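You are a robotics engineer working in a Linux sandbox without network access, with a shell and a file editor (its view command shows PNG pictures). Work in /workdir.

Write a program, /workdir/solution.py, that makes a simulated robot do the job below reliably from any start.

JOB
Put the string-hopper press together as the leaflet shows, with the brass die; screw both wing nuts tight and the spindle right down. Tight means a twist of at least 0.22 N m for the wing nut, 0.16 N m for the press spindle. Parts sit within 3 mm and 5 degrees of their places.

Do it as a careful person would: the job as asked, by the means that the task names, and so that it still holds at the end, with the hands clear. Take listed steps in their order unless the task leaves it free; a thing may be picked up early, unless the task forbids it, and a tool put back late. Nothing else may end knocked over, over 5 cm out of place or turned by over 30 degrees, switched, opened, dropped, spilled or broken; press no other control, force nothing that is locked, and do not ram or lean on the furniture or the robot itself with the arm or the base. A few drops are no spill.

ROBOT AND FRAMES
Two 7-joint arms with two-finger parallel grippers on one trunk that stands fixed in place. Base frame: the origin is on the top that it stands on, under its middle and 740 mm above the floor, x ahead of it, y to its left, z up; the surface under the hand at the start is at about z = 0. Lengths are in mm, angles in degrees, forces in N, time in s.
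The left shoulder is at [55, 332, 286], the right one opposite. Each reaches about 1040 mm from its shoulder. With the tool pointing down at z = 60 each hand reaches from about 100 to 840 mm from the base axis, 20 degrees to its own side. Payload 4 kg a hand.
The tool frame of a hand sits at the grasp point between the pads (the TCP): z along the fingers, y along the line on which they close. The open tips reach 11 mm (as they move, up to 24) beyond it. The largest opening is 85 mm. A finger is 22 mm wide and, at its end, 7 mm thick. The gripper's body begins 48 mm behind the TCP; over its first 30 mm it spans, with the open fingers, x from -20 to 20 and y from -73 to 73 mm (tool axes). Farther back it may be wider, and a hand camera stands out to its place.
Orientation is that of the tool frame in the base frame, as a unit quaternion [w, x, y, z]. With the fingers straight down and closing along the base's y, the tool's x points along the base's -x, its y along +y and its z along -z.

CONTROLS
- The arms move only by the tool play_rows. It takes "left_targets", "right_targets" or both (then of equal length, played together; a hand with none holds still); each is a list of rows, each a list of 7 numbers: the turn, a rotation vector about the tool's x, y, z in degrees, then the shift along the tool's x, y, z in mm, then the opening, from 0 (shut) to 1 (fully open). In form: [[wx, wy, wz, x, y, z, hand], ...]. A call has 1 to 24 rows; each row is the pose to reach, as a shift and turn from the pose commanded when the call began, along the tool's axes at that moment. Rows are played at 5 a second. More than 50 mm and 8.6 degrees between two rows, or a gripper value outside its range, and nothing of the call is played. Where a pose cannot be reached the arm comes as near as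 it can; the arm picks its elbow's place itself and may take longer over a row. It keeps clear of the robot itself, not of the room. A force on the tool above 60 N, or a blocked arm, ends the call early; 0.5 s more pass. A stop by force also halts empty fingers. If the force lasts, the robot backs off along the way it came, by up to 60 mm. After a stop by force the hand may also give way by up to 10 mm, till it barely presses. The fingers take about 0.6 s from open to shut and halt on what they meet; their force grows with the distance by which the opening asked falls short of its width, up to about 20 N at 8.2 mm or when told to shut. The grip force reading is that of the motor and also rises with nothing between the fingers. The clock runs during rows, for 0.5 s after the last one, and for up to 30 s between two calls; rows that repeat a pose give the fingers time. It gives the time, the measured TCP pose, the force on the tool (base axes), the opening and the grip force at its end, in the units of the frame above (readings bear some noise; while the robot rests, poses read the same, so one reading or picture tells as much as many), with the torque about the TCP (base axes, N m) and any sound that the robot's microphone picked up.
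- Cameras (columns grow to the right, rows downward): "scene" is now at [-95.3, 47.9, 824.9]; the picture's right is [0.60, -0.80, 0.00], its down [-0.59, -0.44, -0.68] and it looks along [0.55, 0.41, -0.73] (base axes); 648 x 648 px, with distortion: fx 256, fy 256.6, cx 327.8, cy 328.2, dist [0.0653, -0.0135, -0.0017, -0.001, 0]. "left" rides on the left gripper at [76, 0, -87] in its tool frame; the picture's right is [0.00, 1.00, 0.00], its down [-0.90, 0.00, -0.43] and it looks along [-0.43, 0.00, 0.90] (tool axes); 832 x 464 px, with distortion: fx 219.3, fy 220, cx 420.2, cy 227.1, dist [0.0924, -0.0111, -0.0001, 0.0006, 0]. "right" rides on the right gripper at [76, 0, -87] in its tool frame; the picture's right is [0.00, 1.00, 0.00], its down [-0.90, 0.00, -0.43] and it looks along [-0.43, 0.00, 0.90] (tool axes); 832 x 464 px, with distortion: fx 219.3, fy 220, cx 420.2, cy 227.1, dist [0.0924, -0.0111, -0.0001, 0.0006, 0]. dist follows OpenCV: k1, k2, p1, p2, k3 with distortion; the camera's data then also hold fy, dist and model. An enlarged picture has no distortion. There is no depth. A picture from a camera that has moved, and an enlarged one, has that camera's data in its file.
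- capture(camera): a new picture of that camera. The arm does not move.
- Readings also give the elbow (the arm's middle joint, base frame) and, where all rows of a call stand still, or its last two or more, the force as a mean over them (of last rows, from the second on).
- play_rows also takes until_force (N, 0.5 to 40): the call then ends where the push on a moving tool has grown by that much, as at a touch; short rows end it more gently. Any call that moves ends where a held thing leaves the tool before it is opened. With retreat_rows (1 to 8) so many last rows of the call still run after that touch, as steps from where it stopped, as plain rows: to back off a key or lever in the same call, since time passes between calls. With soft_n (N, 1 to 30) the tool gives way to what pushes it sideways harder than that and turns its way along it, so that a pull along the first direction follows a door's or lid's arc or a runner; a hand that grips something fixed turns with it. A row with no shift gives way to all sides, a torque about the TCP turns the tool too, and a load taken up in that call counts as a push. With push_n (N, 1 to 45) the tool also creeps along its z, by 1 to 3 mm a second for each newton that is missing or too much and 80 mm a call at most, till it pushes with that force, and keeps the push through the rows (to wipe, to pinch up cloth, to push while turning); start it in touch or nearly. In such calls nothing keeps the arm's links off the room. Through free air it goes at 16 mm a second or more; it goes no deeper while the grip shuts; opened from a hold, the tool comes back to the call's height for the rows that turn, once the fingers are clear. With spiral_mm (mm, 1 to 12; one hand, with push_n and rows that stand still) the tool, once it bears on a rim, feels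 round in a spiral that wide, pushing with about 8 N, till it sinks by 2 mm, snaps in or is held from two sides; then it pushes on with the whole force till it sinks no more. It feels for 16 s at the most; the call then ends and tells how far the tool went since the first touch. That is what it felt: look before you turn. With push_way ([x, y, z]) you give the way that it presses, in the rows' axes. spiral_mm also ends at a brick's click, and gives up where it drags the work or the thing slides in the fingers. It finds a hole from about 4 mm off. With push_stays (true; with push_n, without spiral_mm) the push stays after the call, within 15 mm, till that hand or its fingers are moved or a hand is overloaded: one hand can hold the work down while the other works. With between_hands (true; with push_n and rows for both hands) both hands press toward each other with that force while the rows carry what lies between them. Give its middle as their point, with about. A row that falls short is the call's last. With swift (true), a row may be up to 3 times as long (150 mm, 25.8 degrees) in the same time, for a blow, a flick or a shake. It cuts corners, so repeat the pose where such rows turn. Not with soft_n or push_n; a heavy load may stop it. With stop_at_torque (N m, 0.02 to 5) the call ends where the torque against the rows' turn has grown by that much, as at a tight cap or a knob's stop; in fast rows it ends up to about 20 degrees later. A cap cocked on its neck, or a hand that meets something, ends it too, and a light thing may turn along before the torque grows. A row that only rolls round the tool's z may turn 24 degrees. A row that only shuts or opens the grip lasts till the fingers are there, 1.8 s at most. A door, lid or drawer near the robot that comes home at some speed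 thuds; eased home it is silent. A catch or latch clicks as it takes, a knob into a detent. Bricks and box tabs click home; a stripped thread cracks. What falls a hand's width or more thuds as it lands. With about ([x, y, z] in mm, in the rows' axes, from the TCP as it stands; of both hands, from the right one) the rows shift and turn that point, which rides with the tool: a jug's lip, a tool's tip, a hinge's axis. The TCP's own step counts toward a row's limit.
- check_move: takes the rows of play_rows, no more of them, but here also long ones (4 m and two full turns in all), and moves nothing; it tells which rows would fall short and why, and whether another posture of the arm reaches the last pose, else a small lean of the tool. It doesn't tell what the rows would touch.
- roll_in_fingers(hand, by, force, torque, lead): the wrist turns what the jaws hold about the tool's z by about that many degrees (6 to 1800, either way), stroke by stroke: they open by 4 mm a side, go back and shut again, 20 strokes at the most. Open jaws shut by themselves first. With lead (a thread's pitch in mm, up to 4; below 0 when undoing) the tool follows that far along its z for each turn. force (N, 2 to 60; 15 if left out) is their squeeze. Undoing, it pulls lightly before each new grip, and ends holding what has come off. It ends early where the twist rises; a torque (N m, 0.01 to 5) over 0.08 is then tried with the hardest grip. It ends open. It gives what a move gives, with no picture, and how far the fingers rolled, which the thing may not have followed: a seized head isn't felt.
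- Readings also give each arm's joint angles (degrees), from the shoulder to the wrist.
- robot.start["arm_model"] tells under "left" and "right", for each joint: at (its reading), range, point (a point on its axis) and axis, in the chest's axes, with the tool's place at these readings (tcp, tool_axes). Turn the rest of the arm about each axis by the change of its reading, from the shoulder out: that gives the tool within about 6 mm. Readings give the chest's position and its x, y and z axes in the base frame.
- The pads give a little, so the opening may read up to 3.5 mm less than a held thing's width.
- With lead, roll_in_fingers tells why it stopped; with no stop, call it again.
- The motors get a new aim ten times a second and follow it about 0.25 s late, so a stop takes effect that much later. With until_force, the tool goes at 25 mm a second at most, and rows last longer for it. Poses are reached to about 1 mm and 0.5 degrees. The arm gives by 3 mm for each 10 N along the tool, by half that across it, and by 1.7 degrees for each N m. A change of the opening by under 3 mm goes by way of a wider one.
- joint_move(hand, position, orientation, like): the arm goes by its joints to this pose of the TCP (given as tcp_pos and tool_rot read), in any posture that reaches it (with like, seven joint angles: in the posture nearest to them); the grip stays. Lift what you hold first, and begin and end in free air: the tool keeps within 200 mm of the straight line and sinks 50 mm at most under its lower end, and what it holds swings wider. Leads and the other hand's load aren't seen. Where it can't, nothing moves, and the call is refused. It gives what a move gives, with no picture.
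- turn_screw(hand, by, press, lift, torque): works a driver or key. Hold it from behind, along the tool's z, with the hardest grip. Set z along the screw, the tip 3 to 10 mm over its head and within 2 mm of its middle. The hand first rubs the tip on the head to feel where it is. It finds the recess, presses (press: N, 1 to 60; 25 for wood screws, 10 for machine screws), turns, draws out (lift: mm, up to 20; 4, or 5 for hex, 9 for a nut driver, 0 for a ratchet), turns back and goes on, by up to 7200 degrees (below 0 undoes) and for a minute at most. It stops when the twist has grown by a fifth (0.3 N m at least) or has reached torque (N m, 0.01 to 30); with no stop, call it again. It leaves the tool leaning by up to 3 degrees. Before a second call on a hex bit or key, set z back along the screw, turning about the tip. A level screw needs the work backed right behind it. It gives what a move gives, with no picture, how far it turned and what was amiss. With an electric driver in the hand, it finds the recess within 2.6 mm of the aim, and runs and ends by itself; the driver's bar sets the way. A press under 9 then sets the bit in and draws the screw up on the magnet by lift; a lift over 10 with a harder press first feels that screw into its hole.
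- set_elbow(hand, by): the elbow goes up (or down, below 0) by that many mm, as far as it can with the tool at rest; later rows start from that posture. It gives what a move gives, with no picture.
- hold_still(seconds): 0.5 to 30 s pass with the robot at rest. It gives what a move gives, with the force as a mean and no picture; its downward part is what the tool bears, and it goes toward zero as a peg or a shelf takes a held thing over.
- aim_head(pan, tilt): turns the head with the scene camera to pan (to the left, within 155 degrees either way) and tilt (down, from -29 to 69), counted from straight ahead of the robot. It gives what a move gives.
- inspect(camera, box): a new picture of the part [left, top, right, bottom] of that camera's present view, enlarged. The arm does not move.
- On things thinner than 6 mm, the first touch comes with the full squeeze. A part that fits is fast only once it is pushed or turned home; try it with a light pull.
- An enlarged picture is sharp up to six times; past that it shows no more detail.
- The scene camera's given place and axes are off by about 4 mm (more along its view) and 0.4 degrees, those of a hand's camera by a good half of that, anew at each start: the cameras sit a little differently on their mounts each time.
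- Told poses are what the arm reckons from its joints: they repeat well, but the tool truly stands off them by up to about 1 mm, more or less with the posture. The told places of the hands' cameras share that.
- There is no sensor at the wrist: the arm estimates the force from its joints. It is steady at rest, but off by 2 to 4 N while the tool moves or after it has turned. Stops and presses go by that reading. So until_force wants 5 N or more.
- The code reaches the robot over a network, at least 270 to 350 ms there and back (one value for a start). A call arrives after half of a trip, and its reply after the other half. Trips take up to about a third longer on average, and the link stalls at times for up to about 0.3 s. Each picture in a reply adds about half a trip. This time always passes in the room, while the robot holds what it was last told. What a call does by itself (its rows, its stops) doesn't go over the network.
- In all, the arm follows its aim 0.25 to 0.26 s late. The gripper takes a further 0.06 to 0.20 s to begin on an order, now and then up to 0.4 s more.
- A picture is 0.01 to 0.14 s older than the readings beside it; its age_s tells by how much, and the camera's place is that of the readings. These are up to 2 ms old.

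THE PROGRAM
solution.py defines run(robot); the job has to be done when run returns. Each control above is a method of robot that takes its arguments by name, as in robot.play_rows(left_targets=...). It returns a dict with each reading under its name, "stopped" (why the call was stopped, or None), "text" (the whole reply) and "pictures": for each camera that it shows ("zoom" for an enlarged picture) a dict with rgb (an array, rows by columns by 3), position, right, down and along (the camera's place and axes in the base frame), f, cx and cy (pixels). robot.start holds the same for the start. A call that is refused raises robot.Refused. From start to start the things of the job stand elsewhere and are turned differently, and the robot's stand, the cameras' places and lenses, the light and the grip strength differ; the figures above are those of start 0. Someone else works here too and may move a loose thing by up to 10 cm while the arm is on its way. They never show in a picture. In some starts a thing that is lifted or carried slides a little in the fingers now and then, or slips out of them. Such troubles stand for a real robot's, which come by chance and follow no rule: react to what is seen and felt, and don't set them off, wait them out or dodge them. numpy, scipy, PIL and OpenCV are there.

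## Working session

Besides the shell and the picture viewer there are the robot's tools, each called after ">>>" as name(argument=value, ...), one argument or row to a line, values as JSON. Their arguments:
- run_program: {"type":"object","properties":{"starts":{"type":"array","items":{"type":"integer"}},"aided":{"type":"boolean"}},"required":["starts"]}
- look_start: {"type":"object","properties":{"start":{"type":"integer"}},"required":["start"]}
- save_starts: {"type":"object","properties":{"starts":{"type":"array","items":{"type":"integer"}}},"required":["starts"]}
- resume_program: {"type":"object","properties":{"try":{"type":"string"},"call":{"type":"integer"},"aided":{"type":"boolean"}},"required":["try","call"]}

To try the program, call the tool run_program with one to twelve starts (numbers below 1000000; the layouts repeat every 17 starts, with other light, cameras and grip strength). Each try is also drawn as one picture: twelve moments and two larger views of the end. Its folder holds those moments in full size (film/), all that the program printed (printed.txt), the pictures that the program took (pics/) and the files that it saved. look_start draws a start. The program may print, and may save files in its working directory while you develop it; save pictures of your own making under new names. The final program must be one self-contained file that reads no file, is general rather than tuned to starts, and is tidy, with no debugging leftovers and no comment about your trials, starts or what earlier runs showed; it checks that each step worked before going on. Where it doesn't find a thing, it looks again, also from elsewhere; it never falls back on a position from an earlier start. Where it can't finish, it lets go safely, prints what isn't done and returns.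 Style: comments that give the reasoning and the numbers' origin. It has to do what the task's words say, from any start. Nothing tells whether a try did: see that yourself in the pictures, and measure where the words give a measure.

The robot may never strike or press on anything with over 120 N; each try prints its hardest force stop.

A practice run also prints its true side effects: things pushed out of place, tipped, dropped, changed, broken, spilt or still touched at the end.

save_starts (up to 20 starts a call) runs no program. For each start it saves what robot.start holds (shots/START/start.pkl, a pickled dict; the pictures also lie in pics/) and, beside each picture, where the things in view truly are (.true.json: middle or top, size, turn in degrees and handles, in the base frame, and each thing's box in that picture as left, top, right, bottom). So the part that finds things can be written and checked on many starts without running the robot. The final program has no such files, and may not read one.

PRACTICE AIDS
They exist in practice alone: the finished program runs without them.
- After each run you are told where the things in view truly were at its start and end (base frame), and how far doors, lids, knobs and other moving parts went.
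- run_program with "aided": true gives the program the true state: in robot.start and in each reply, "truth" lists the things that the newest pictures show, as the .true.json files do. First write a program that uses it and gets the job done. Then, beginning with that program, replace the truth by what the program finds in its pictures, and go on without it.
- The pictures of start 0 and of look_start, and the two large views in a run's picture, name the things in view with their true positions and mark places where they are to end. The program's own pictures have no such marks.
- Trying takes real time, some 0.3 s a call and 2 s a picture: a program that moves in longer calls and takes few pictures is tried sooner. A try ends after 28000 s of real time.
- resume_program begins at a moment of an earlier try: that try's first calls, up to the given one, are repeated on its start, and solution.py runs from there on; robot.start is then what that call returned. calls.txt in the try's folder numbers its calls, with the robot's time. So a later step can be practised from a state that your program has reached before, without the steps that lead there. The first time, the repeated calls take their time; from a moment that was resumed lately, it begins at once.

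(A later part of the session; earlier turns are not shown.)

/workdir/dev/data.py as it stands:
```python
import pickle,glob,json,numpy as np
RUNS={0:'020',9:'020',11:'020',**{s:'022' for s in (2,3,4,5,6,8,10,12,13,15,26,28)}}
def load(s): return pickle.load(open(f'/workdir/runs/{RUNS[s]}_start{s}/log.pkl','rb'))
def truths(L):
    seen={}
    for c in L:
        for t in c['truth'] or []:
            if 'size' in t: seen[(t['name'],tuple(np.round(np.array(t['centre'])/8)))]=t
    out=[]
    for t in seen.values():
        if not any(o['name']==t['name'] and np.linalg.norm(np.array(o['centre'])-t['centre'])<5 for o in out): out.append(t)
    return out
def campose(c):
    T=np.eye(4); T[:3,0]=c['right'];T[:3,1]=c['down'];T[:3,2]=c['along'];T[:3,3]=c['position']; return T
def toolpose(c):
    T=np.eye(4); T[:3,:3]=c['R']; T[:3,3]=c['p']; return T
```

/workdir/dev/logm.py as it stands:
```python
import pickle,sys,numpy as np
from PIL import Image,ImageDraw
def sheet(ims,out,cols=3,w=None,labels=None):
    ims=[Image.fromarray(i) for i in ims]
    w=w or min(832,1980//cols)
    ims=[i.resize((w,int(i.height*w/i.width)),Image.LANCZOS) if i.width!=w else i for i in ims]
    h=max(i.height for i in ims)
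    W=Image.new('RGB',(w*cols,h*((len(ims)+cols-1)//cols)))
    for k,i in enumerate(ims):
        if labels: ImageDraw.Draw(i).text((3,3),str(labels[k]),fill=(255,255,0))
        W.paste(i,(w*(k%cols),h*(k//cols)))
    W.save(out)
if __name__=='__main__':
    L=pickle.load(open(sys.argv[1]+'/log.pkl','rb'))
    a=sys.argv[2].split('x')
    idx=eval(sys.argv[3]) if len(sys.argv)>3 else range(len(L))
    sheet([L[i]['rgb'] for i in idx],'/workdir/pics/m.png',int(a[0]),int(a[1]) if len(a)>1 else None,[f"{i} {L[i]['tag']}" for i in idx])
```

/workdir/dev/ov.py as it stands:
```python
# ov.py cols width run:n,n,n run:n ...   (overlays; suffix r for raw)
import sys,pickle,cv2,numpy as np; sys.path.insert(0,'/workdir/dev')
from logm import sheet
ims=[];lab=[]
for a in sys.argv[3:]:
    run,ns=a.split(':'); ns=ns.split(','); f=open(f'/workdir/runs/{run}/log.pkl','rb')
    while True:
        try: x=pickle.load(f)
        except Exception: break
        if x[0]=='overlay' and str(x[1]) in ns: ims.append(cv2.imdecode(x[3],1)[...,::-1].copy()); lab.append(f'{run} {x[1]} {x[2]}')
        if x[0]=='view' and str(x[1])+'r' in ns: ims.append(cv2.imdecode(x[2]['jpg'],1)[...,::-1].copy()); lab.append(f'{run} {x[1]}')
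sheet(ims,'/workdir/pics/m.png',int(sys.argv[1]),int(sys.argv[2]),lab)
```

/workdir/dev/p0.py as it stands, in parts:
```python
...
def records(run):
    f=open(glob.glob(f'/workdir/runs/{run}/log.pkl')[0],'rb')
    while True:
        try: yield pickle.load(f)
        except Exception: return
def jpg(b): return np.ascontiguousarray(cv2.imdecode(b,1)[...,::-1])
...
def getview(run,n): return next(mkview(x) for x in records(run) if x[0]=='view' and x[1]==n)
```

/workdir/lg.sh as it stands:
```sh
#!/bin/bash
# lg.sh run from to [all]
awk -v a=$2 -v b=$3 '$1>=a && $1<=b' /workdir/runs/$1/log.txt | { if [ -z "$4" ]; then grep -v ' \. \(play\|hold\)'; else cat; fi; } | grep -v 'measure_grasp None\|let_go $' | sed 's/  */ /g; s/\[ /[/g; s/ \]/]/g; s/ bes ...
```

```bash
cd /workdir && ./lg.sh 027_start19 238 268 1;  ./lg.sh 027_start19 305 632 | grep -v 'stroke\|twist'
```

```text
 238 433.3 . play [397.5 560.4 213.3] F [0.8 1.6 0.8] T [-0.07 -0.09 0.06] w 54.0 q [-56 22 -30 100 13 61 78]
 238 433.3 twist_on_opening -> 0.0
 239 438.1 . play [397.4 560.5 213.2] F [1.2 1. 1.7] T [-0.11 -0.03 0.12] w 54.0 q [-31 19 5 102 -2 59 -88]
 240 439.7 . play [397.2 560.4 213.1] F [0.8 0.7 1.8] T [-0.09 -0.01 0.16] w 18.6 q [-31 19 5 102 -2 59 -88]
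 241 445.2 . play [397.6 560.4 212.7] F [-0.9 0.1 -0.5] T [-0.09 -0.18 -0.09] w 18.6 q [-60 24 -35 100 15 61 75]
 241 445.2 stroke -> (np.float64(180.00016482188414), None)
 242 446.6 . play [397.6 560.4 212.6] F [-0.6 0.5 -1.1] T [-0.11 -0.15 -0.1] w 54.0 q [-60 24 -35 100 15 61 75]
 242 446.6 twist_on_opening -> 0.0
 243 451.4 . play [397.5 560.6 213.1] F [-1.9 -0.4 0.5] T [-0.01 -0.2 -0.09] w 54.0 q [-32 19 3 102 -1 59 -88]
 244 452.8 . play [397.3 560.4 213.1] F [-2.3 -0.7 0.6] T [-0.02 -0.17 -0.11] w 18.6 q [-32 19 3 102 -1 59 -88]
 245 458.6 . play [397.4 560.6 212.5] F [3. 0.5 -0.8] T [-0.07 0.33 0.07] w 18.6 q [-62 24 -38 100 17 62 74]
 245 458.6 stroke -> (np.float64(179.7440558054891), None)
 246 460.0 . play [397.4 560.6 212.5] F [3.2 0.6 -1.1] T [-0.11 0.35 0.08] w 54.0 q [-62 24 -38 100 17 62 73]
 246 460.0 twist_on_opening -> 0.0
 247 464.8 . play [397.5 560.3 211.] F [0.8 -0.1 0.8] T [0.22 0. 0.03] w 54.0 q [-36 19 -2 102 1 59 -91]
 248 466.3 . play [397.4 560.1 211.9] F [0.4 -0.1 1.] T [0.15 0.04 0.03] w 18.6 q [-36 19 -2 102 1 59 -91]
 249 471.7 . play [397.2 560.7 211.4] F [1.3 -0.2 -2.3] T [-0.11 0.12 -0.05] w 18.6 q [-64 25 -42 100 19 62 72]
 249 471.7 stroke -> (np.float64(180.15472441277348), None)
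 250 473.1 . play [397.2 560.7 211.2] F [0.5 0.5 -3.3] T [-0.16 0.09 -0.04] w 54.0 q [-64 25 -42 101 19 61 72]
 250 473.1 twist_on_opening -> 0.0
 251 477.9 . play [397.7 560.9 211.] F [0.4 -0.7 -0.9] T [-0.05 0.07 -0.01] w 54.0 q [-37 20 -3 101 1 59 -90]
 252 479.3 . play [397.2 560.7 211.2] F [-0.5 -1.2 -0.8] T [-0.07 0.11 0.01] w 18.6 q [-37 20 -3 101 1 59 -90]
 253 481.6 . play [397.5 561.1 211.2] F [-0.6 2.5 0.1] T [-0.35 -0.26 0.05] w 17.9 q [-44 20 -13 101 5 60 -51] stopped in row 7 (left hand): the torque grew by the amount asked; the commanded pose is now the measured one
 253 481.6 stroke -> (np.float64(43.38236974477803), 'stopped in row 7 (left hand): the torque grew by the amount asked; the commanded pose is now the measured one')
 254 482.9 . hold [397.5 561.1 211.2] F [-0.6 3.1 -0.1] T [-0.37 -0.27 0.19] w 17.9 q [-44 20 -13 101 5 60 -51]
 255 484.6 . play [397.5 561. 211.2] F [-0.5 2.4 -0.1] T [-0.4 -0.21 -0.08] w 54.0 q [-44 20 -13 101 5 60 -51]
 256 485.9 . hold [397.5 561.1 211.2] F [-0.5 2.4 -0.1] T [-0.38 -0.22 -0.07] w 54.0 q [-44 20 -13 101 5 60 -51]
 256 485.9 twist_on_opening -> 0.26
 257 487.9 . play [397.3 560. 211.1] F [-0.1 2.2 -1.] T [-0.25 -0.02 -0.07] w 54.0 q [-44 20 -13 102 5 59 -51]
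 258 489.5 . play [397.1 560.1 211.5] F [-0.5 2.3 -1.] T [-0.23 0. -0.06] w 17.9 q [-44 20 -12 102 5 59 -52]
 259 490.9 . play [397.1 559.9 211.5] F [-1.1 -1.5 0.] T [0.18 -0.05 0.21] w 17.9 q [-45 20 -14 102 6 59 -44] stopped in row 3 (left hand): the torque grew by the amount asked; the commanded pose is now the measured one
 259 490.9 stroke -> (np.float64(8.415259180871402), 'stopped in row 3 (left hand): the torque grew by the amount asked; the commanded pose is now the measured one')
 260 492.2 . hold [397.1 560. 211.5] F [-0.8 -2.1 -0.3] T [0.27 0.07 0.18] w 17.9 q [-45 20 -14 102 6 59 -44]
 261 493.6 . play [397.1 560. 211.5] F [-0.5 -1.6 -0.1] T [0.22 -0.08 0.1] w 54.0 q [-45 20 -14 102 6 59 -44]
 262 494.9 . hold [397.1 560. 211.5] F [-0.5 -1.5 -0.1] T [0.21 -0.05 0.11] w 54.0 q [-45 20 -14 102 6 59 -44]
 262 494.9 twist_on_opening -> 0.06999999999999999
 263 496.9 . play [397.3 560.3 211.2] F [0. -1.1 0.5] T [0.25 -0.01 0.05] w 54.0 q [-44 20 -13 101 5 59 -43]
 264 498.4 . play [397.2 560.3 211.5] F [0.4 -1. 0.6] T [0.23 0.04 0.19] w 17.9 q [-44 20 -13 102 5 59 -43]
 265 499.7 . play [397.2 560.7 211.6] F [-0.2 0.2 0.7] T [0.02 -0.15 0.08] w 17.9 q [-45 20 -14 101 6 59 -38] stopped in row 3 (left hand): the torque grew by the amount asked; the commanded pose is now the measured one
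 265 499.7 stroke -> (np.float64(5.755593198843798), 'stopped in row 3 (left hand): the torque grew by the amount asked; the commanded pose is now the measured one')
 266 501.0 . hold [397.2 560.6 211.6] F [-0.5 0.8 0.2] T [0.08 -0.21 0.25] w 17.9 q [-45 20 -14 101 6 59 -38]
 267 502.4 . play [397.2 560.6 211.5] F [-1.4 -0.5 -0.3] T [0.1 -0.15 -0.03] w 54.0 q [-45 20 -14 101 6 59 -37]
 268 503.7 . hold [397.2 560.6 211.5] F [-1.5 -0.5 -0.6] T [0.11 -0.17 -0.02] w 54.0 q [-45 20 -14 101 6 59 -37]
 268 503.7 twist_on_opening -> 0.27
 306 559.3 screw_down wing nut checkpoint 306
 306 559.3 screw_down wing nut
 306 559.3 change_to left
 311 566.0 measure_stand -> [406.1 489.5 -1.6] h97.0 l0.2 m0.76 s0.37 p512 n1 | true [406. 489. 97.] y-83.0 t0 err [-0.3 0.4 -1.6]
 313 568.0 recognise -> wing nut True [397.3 560.1 186.] h76.3 l1.0 m0.78 s0.97 p106 n42 | true [398. 560. 197.] y-104.0 t0 err [-0.5 0.1 1.3]
 346 620.6 measure_stand -> [405.6 489.3 -1.5] h96.9 l0.0 m0.70 s0.56 p627 n1 | true [407. 489. 97.] y-83.0 t0 err [-1.4 0.3 -1.5]
 348 622.5 recognise -> wing nut True [397.3 560.7 184.1] h-107.1 l0.7 m0.80 s0.97 p106 n42 | true [398. 561. 197.] y-107.0 t0 err [-0.5 -0.3 -0.6]
 348 622.5 mount wing nut checkpoint 348
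 352 622.5 next_move -> left w19 c0.0 [192.3 514.9 28.6] h9.0 l165.0 => [367.8 669.9 28.6] h15.0 l165.0 False
 352 622.5 pick wing nut w19 [192.3 514.9 28.6] h9.0 l165.0
 356 631.6 recognise -> wing nut True [191.2 514.8 0.2] h9.6 l0.1 m0.77 s1.00 p120 n16 | true [192. 515. 12.] y9.0 t0 err [-0.8 -0.2 0.5]
 359 636.0 recognise -> wing nut True [191.2 514.8 -0.] h9.4 l0.1 m0.78 s1.00 p118 n16 | true [192. 515. 12.] y9.0 t0 err [-0.8 -0.2 0.3]
 361 641.6 put wing nut checkpoint 361
 361 641.6 put wing nut
 364 641.6 next_move -> left w19 c0.0 [193.7 515.6 28.7] h9.8 l164.9 => [368.1 670.3 28.7] h15.5 l164.9 False
 369 653.8 search wing nut
 371 655.1 recognise -> wing nut True [365.7 669.6 -0.1] h15.4 l0.1 m0.76 s1.00 p112 n16 | true [366. 669. 12.] y14.0 t0 err [-0.5 0.6 -0.1]
 373 655.1 next_move -> left w19 c0.0 [365.7 669.6 26.5] h15.4 l179.9 => [414.3 417.8 217.6] h96.9 l180.0 True
 373 655.1 pick wing nut w19 [365.7 669.6 26.5] h15.4 l179.9
 377 660.9 recognise -> wing nut True [365.4 669.7 -0.1] h15.2 l0.1 m0.76 s1.00 p109 n16 | true [366. 669. 12.] y14.0 t0 err [-0.6 0.7 -0.]
 380 665.1 recognise -> wing nut True [365.6 669.6 -0.] h13.6 l0.1 m0.76 s1.00 p106 n16 | true [366. 669. 12.] y14.0 t0 err [-0.3 0.6 0.3]
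 382 670.6 put wing nut checkpoint 382
 382 670.6 put wing nut
 383 670.6 next_move -> left w19 c0.0 [365.8 669. 26.6] h13.6 l179.7 => [414.9 417.9 217.6] h96.9 l179.6 True
 383 670.6 insert wing nut
 387 678.1 measure_grasp -> moved [0.5 -0.7 -0.3] [0.6 0. 0.6] [415.3 417.7 216.1] h97.7 l0.7 m0.78 s0.83 p91 n2 | true [415. 417. 229.] y98.0 t0 err [0.4 0.7 -0.6]
 388 678.1 measure_stand -> [406.2 489.4 -0.9] h96.9 l0.1 m0.68 s0.06 p77 n1 | true [407. 489. 97.] y-83.0 t0 err [-0.7 0.4 -0.9]
 390 682.8 start_thread wing nut
 394 692.5 search wing nut
 396 693.9 recognise -> wing nut True [415.1 417.8 192.3] h97.3 l0.7 m0.80 s1.00 p123 n42 | true [415. 418. 204.] y-82.0 t0 err [0.2 -0.2 0.6]
 396 693.9 screw_down wing nut checkpoint 396
 396 693.9 screw_down wing nut
 396 693.9 change_to left
 401 700.6 measure_stand -> [407. 490.3 -1.] h96.8 l0.3 m0.63 s0.45 p417 n1 | true [407. 489. 97.] y-83.0 t0 err [-0.4 1. -1.]
 403 702.5 recognise -> wing nut True [415.1 417.8 192.4] h98.5 l1.0 m0.79 s1.00 p110 n42 | true [415. 418. 204.] y-82.0 t0 err [0.2 -0.4 0.7]
 504 952.2 measure_stand -> [405.6 490. -0.5] h96.9 l0.2 m0.66 s0.62 p649 n1 | true [406. 489. 97.] y-83.0 t0 err [-0.3 0.7 -0.5]
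 506 954.2 recognise -> wing nut True [414.3 417.8 184.1] h50.7 l0.8 m0.75 s0.96 p95 n42 | true [415. 417. 197.] y51.0 t0 err [-0.6 0.7 -0.6]
 506 954.2 mount spindle checkpoint 506
 508 954.2 next_move -> left w13.4 c0.0 [288. 202.5 26.4] h158.6 l143.6 => [404. 476.3 214.5] h-98.1 l120.0 True
 508 954.2 pick spindle w13.4 [288. 202.5 26.4] h158.6 l143.6
 513 967.6 recognise -> spindle True [253.5 214.2 17.3] h69.3 l95.7 m0.63 s0.81 p149 n19 | true [295. 198. 13.] y69.0 t96 err [0.4 0.5 -0.2]
 516 971.8 recognise -> spindle True [253.5 214.5 16.8] h69.2 l95.5 m0.54 s0.64 p84 n18 | true [295. 198. 13.] y69.0 t96 err [0.4 0.8 -0.5]
 518 977.5 put spindle checkpoint 518
 518 977.5 put spindle
 519 977.5 next_move -> left w13.4 c0.0 [288.1 200.7 26.8] h160.9 l144.3 => [404.1 476. 214.5] h-98.4 l120.1 True
 519 977.5 insert spindle
 523 985.4 measure_grasp -> moved [-0. 2.8 -0.2] [5.6 -0.1 0.1] [405.1 487.7 214.3] h172.0 l5.6 m0.68 s0.27 p54 n2 | true [405. 490. 259.] y169.0 t1 err [0.8 2. 0.1]
 524 985.4 measure_stand -> [407.5 489.6 -0.1] h96.0 l0.4 m0.70 s0.05 p54 n1 | true [406. 489. 97.] y-83.0 t0 err [2.3 0.5 -0.1]
 528 993.0 PRINT spindle: it met something on its way in; trying again
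 528 993.0 recover 
 530 995.5 put spindle checkpoint 530
 530 995.5 put spindle
 531 995.5 next_move -> left w13.4 c0.0 [287.2 201.1 27.6] h160.6 l149.9 => [410.5 475.2 214.] h-84.2 l114.4 True
 531 995.5 insert spindle
 535 999.7 measure_grasp -> moved [0. 0.3 -0.1] [0.5 0. -0.] [409.1 489.1 215.6] h-174.3 l0.7 m0.57 s0.27 p39 n2 | true [409. 487. 261.] y-177.0 t5 err [-0.2 2.7 -0.4]
 536 999.7 measure_stand -> [409. 489.4 -0.1] h96.0 l0.0 m0.00 s0.00 p0 n1 | true [406. 489. 97.] y-83.0 t0 err [3. 0.4 -0.1]
 536 999.7 PRINT spindle: the stand is not where it was; trying again
 536 999.7 recover 
 538 1003.3 search stand
 540 1004.7 recognise -> stand False [409. 489.4 -0.1] h96.0 l0.0 m0.00 s0.00 p0 n1 | true [406. 489. 97.] y-83.0 t0 err [3. 0.4 -0.1]
 542 1004.7 recognise -> stand False [322. 774.9 10.4] h110.2 l18.9 m0.27 s0.67 p16 n6 | true [406. 489. 97.] y-83.0 t0 err [-91.2 316.4 5.1]
 547 1014.4 recognise -> stand True [405.9 489.6 -1.] h96.7 l0.3 m0.60 s0.54 p463 n4 | true [406. 489. 97.] y-83.0 t0 err [-0.6 0.4 -1.8]
 547 1014.4 put spindle checkpoint 547
 547 1014.4 put spindle
 548 1014.4 next_move -> left w13.4 c0.0 [287.1 201.1 27.6] h160.5 l150.4 => [406.4 475.2 213.] h-82.7 l114.0 True
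 548 1014.4 insert spindle
 552 1022.1 measure_grasp -> moved [-0. 0.9 -0.5] [0. 0.1 0.] [405.1 487.8 214.6] h-173.2 l0.5 m0.58 s0.27 p40 n2 | true [405. 486. 260.] y-176.0 t6 err [-0.3 1.7 -0.4]
 553 1022.1 measure_stand -> [405.9 489.6 -1.] h96.7 l0.3 m0.00 s0.00 p0 n1 | true [406. 489. 97.] y-83.0 t0 err [-0.7 0.5 -1.]
 553 1022.1 PRINT spindle: the stand is not where it was; trying again
 553 1022.1 recover 
 555 1025.7 search stand
 557 1027.0 recognise -> stand False [405.9 489.6 -1.] h96.7 l0.3 m0.00 s0.00 p0 n1 | true [406. 489. 97.] y-83.0 t0 err [-0.7 0.5 -1.]
 559 1027.0 recognise -> stand False [334.6 829.6 -0.] h87.9 l0.1 m0.16 s0.41 p-75 n6 | true [406. 489. 97.] y-83.0 t0 err [-71.3 340.5 -0.]
 564 1036.3 recognise -> stand True [405.7 489.7 -1.8] h96.6 l0.3 m0.64 s0.48 p473 n4 | true [406. 489. 97.] y-83.0 t0 err [-0. 0.2 -1.8]
 570 1053.3 search spindle
 572 1054.6 recognise -> spindle True [254.4 213.2 19.7] h70.0 l98.3 m0.47 s0.64 p64 n19 | true [296. 198. 13.] y70.0 t96 err [0.3 0.1 0.2]
 574 1054.6 next_move -> left w13.4 c0.0 [289.8 200. 27.6] h161.4 l141.6 => [398.4 499.3 213.4] h126.6 l120.3 True
 574 1054.6 pick spindle w13.4 [289.8 200. 27.6] h161.4 l141.6
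 578 1060.0 recognise -> spindle True [254. 213.5 17.] h69.9 l96.3 m0.52 s0.67 p84 n19 | true [296. 198. 13.] y70.0 t96 err [0. 0.2 -0.9]
 581 1064.0 recognise -> spindle True [253.9 213.7 16.8] h69.8 l96.0 m0.51 s0.64 p75 n19 | true [296. 198. 13.] y70.0 t96 err [-0. 0.4 -1.]
 583 1069.3 put spindle checkpoint 583
 583 1069.3 put spindle
 584 1069.3 next_move -> left w13.4 c0.0 [288.1 200.5 26.7] h160.9 l143.9 => [395.4 497. 212.6] h140.8 l120.3 True
 584 1069.3 insert spindle
 589 1083.3 measure_grasp -> moved [-0.2 0.3 0.2] [0.6 -0.1 0.1] [404.5 488.7 215.] h51.9 l1.0 m0.56 s0.22 p30 n2 | true [404. 489. 260.] y50.0 t1 err [0.9 -1. 0.]
 590 1083.3 measure_stand -> [407.2 488.7 -0.5] h96.3 l0.1 m0.62 s0.17 p148 n1 | true [406. 489. 97.] y-83.0 t0 err [1.2 -0.5 -0.5]
 596 1093.9 search spindle
 598 1095.2 recognise -> spindle False [407.6 487.1 182.] h-158.4 l2.7 m0.33 s0.50 p19 n15 | true [406. 489. 199.] y53.0 t0 err [-0. -0.6 28.]
 600 1095.2 recognise -> spindle False [285.7 358. -2.] h46.6 l41.3 m0.32 s0.82 p29 n21 | true [406. 489. 199.] y53.0 t0 err [-99.3 -152. -167.2]
 601 1095.2 recognise -> spindle False [382.7 265.2 10.9] h-130.6 l59.7 m0.34 s1.00 p27 n21 | true [406. 489. 199.] y53.0 t0 err [-53.5 -199.4 -165.4]
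 602 1095.2 recognise -> spindle False [570.5 387. -0.6] h144.3 l0.1 m0.27 s0.54 p4 n21 | true [406. 489. 199.] y53.0 t0 err [164.5 -102. -154.6]
 603 1095.2 recognise -> spindle False [289. 348.5 3.] h134.2 l44.6 m0.28 s0.57 p7 n21 | true [406. 489. 199.] y53.0 t0 err [-94.1 -118.8 -163.9]
 604 1095.2 recognise -> spindle False [563.4 392.5 0.3] h143.7 l0.0 m0.24 s0.52 p-2 n21 | true [406. 489. 199.] y53.0 t0 err [157.4 -96.5 -153.7]
 609 1113.0 recognise -> spindle True [405.9 490.9 177.5] h53.6 l1.1 m0.42 s0.43 p19 n12 | true [406. 489. 199.] y53.0 t0 err [-0.9 2.2 23.5]
 611 1113.0 next_move -> left w18 c0.0 [404.2 491.6 277.6] h53.6 l178.9 => [407.2 488.3 278.6] h-8.7 l180.0 True
 611 1113.0 pick spindle w18 [404.2 491.6 277.6] h53.6 l178.9
 615 1119.3 recognise -> spindle True [362.5 427.6 13.5] h52.7 l0.1 m0.49 s0.70 p55 n48 | true [406. 489. 199.] y53.0 t0 err [-43.6 -61.3 -140.5]
 615 1119.3 PRINT spindle: it is not where it was; trying again
 615 1119.3 recover 
 617 1124.8 next_move -> right w18 c0.0 [356.7 420.4 114.] h52.8 l135.0 => [401.4 481. 279.1] h51.3 l135.0 True
 617 1124.8 change_to right
 625 1141.3 pads [-0. 2.6 1.9] [0. 0. 0.1] 0.8
 627 1141.3 next_move -> right w18 c0.0 [356.7 420.4 114.] h52.8 l135.0 => [401.4 481. 279.1] h51.3 l135.0 True
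 627 1141.3 pick spindle w18 [356.7 420.4 114.] h52.8 l135.0
 631 1149.9 recognise -> spindle True [452.8 466.8 1.3] h-84.8 l35.6 m0.45 s0.30 p20 n26 | true [406. 489. 199.] y53.0 t0 err [20.6 -22.2 -161.1]
 631 1149.9 PRINT spindle: it is not where it was; trying again
 631 1149.9 recover 
```

```bash
cd /workdir && python3 dev/ov.py 3 640 027_start19:523r,523,524,589r,589,590,598,609,516
```

```text
(no output)
```

View /workdir/pics/m.png

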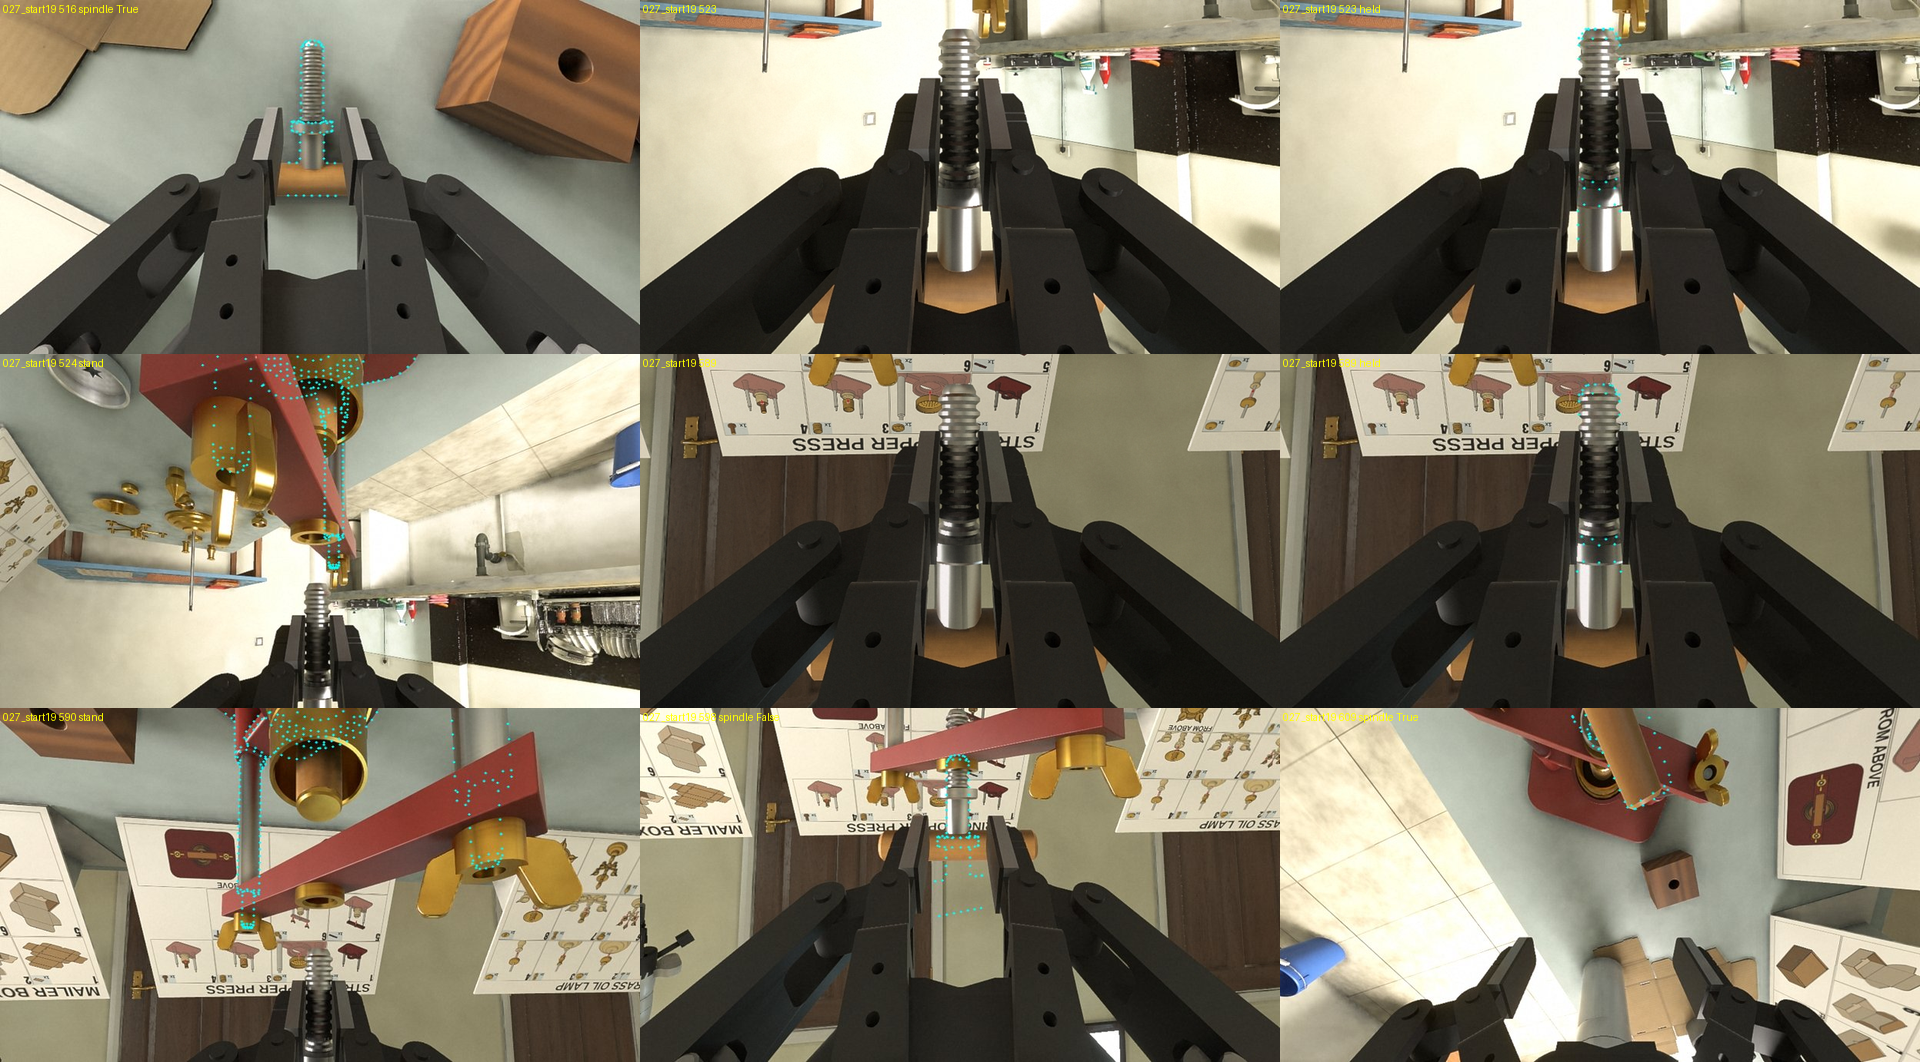

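```bash
cd /workdir && ./lg.sh 027_start19 525 529 1 | cut -c1-130; ./lg.sh 027_start19 591 596 1 | cut -c1-130; ./lg.sh 027_start19 440 503 | grep 'stroke\|twist' | cut -c1-70 | paste - - | sed 's/np.float64//g; s/[0-9]\{10,\}//g' | cut -c1-110; cat > /tmp/a.py <<'EOF'
exec(open('/workdir/dev/p0.py').read())
ims=[]
for n in (523,190):
    v=getview('027_start19',n); im=v.rgb.copy(); im[v.usable==0,2]=200; ims.append(im)
ims+=[jpg(x[3]) for x in records('027_start19') if x[0]=='overlay' and x[1] in (615,631,388,204)]
sheet(ims,'/workdir/pics/m.png',3,640)
EOF
python3 /tmp/a.py
```

```text
 525 988.1 . play [406.6 474.9 230.] F [2.5 -0.4 -1.] T [0.18 0.26 0.17] w 13.7 q [-5 37 -39 126 72 94 15]
 526 989.6 . play [406.6 474.9 229.9] F [2. -0.3 -0.5] T [0.12 0.21 0.11] w 13.7 q [-5 37 -39 127 73 94 15]
 527 991.0 . play [407.1 475.7 229.7] F [2.5 -0.5 -2.] T [0.27 0.17 0.23] w 13.7 q [-4 38 -39 127 73 94 14]
 528 993.0 . play [406.2 475.2 224.] F [-0.1 -1. -1.1] T [0.04 0.16 0.05] w 13.7 q [-4 38 -39 127 73 94 13] stopped in row 6 (left
 528 993.0 PRINT spindle: it met something on its way in; trying again
 528 993.0 recover 
 529 994.3 . hold [406.4 475.2 224.1] F [-1.5 -2.4 0.2] T [-0.02 0.23 0.09] w 13.7 q [-4 38 -39 127 73 94 14]
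 591 1086.1 . play [396.6 496.2 229.5] F [-1.6 0.9 -2.6] T [-0.04 -0.33 0.02] w 13.7 q [-77 30 -10 121 -58 69 -32]
 592 1087.5 . play [396.5 497.5 229.1] F [-1.3 0.8 -3.1] T [-0.11 -0.36 -0.03] w 13.7 q [-77 30 -10 121 -58 69 -32]
 593 1089.0 . play [396.8 497.5 229.9] F [-1. 0.7 -3.1] T [-0.1 -0.28 0.01] w 13.7 q [-77 30 -10 121 -57 69 -32]
 594 1091.2 . play [396.3 497. 213.6] F [0.3 -0.5 -0.4] T [0.1 0.05 0.05] w 13.7 q [-76 32 -10 122 -58 68 -30]
 595 1092.5 . play [396.3 497. 213.7] F [0. -0.2 0.7] T [0.05 0.07 0.02] w 27.7 q [-77 32 -10 122 -58 67 -29]
 596 1093.9 . play [364.8 521.3 236.2] F [1.2 1.1 -0.8] T [-0.1 -0.12 -0.2] w 27.7 q [-81 29 -7 118 -53 74 -32]
 596 1093.9 search spindle
 442 847.9 stroke -> ((180.), None)	 443 849.5 twist_on_opening -> 0.0
 446 861.8 stroke -> ((180.), None)	 447 863.2 twist_on_opening -> 0.0
 450 872.5 stroke -> ((55.), 'stopped in row 8	 453 876.7 twist_on_opening -> 0.
 456 881.3 stroke -> ((2.), 'stopped in row 	 459 885.3 twist_on_opening -> 0.05
 462 890.0 stroke -> ((5.), 'stopped in row 2	 465 894.1 twist_on_opening -> 0.
 468 898.9 stroke -> ((2.), 'stopped in row 	 471 903.1 twist_on_opening -> 0.27
 474 908.1 stroke -> ((6.), 'stopped in row 3	 477 912.2 twist_on_opening -> 0.
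 480 916.9 stroke -> ((3.), 'stopped in row 	 483 920.9 twist_on_opening -> 0.26
 486 925.8 stroke -> ((1.), 'stopped in row 	 489 929.9 twist_on_opening -> 0.08
 492 934.5 stroke -> ((2.), 'stopped in row 	 495 938.4 twist_on_opening -> 0.03
 498 944.5 stroke -> ((3.), 'stopped in row 2	 501 949.4 twist_on_opening -> 0.
```

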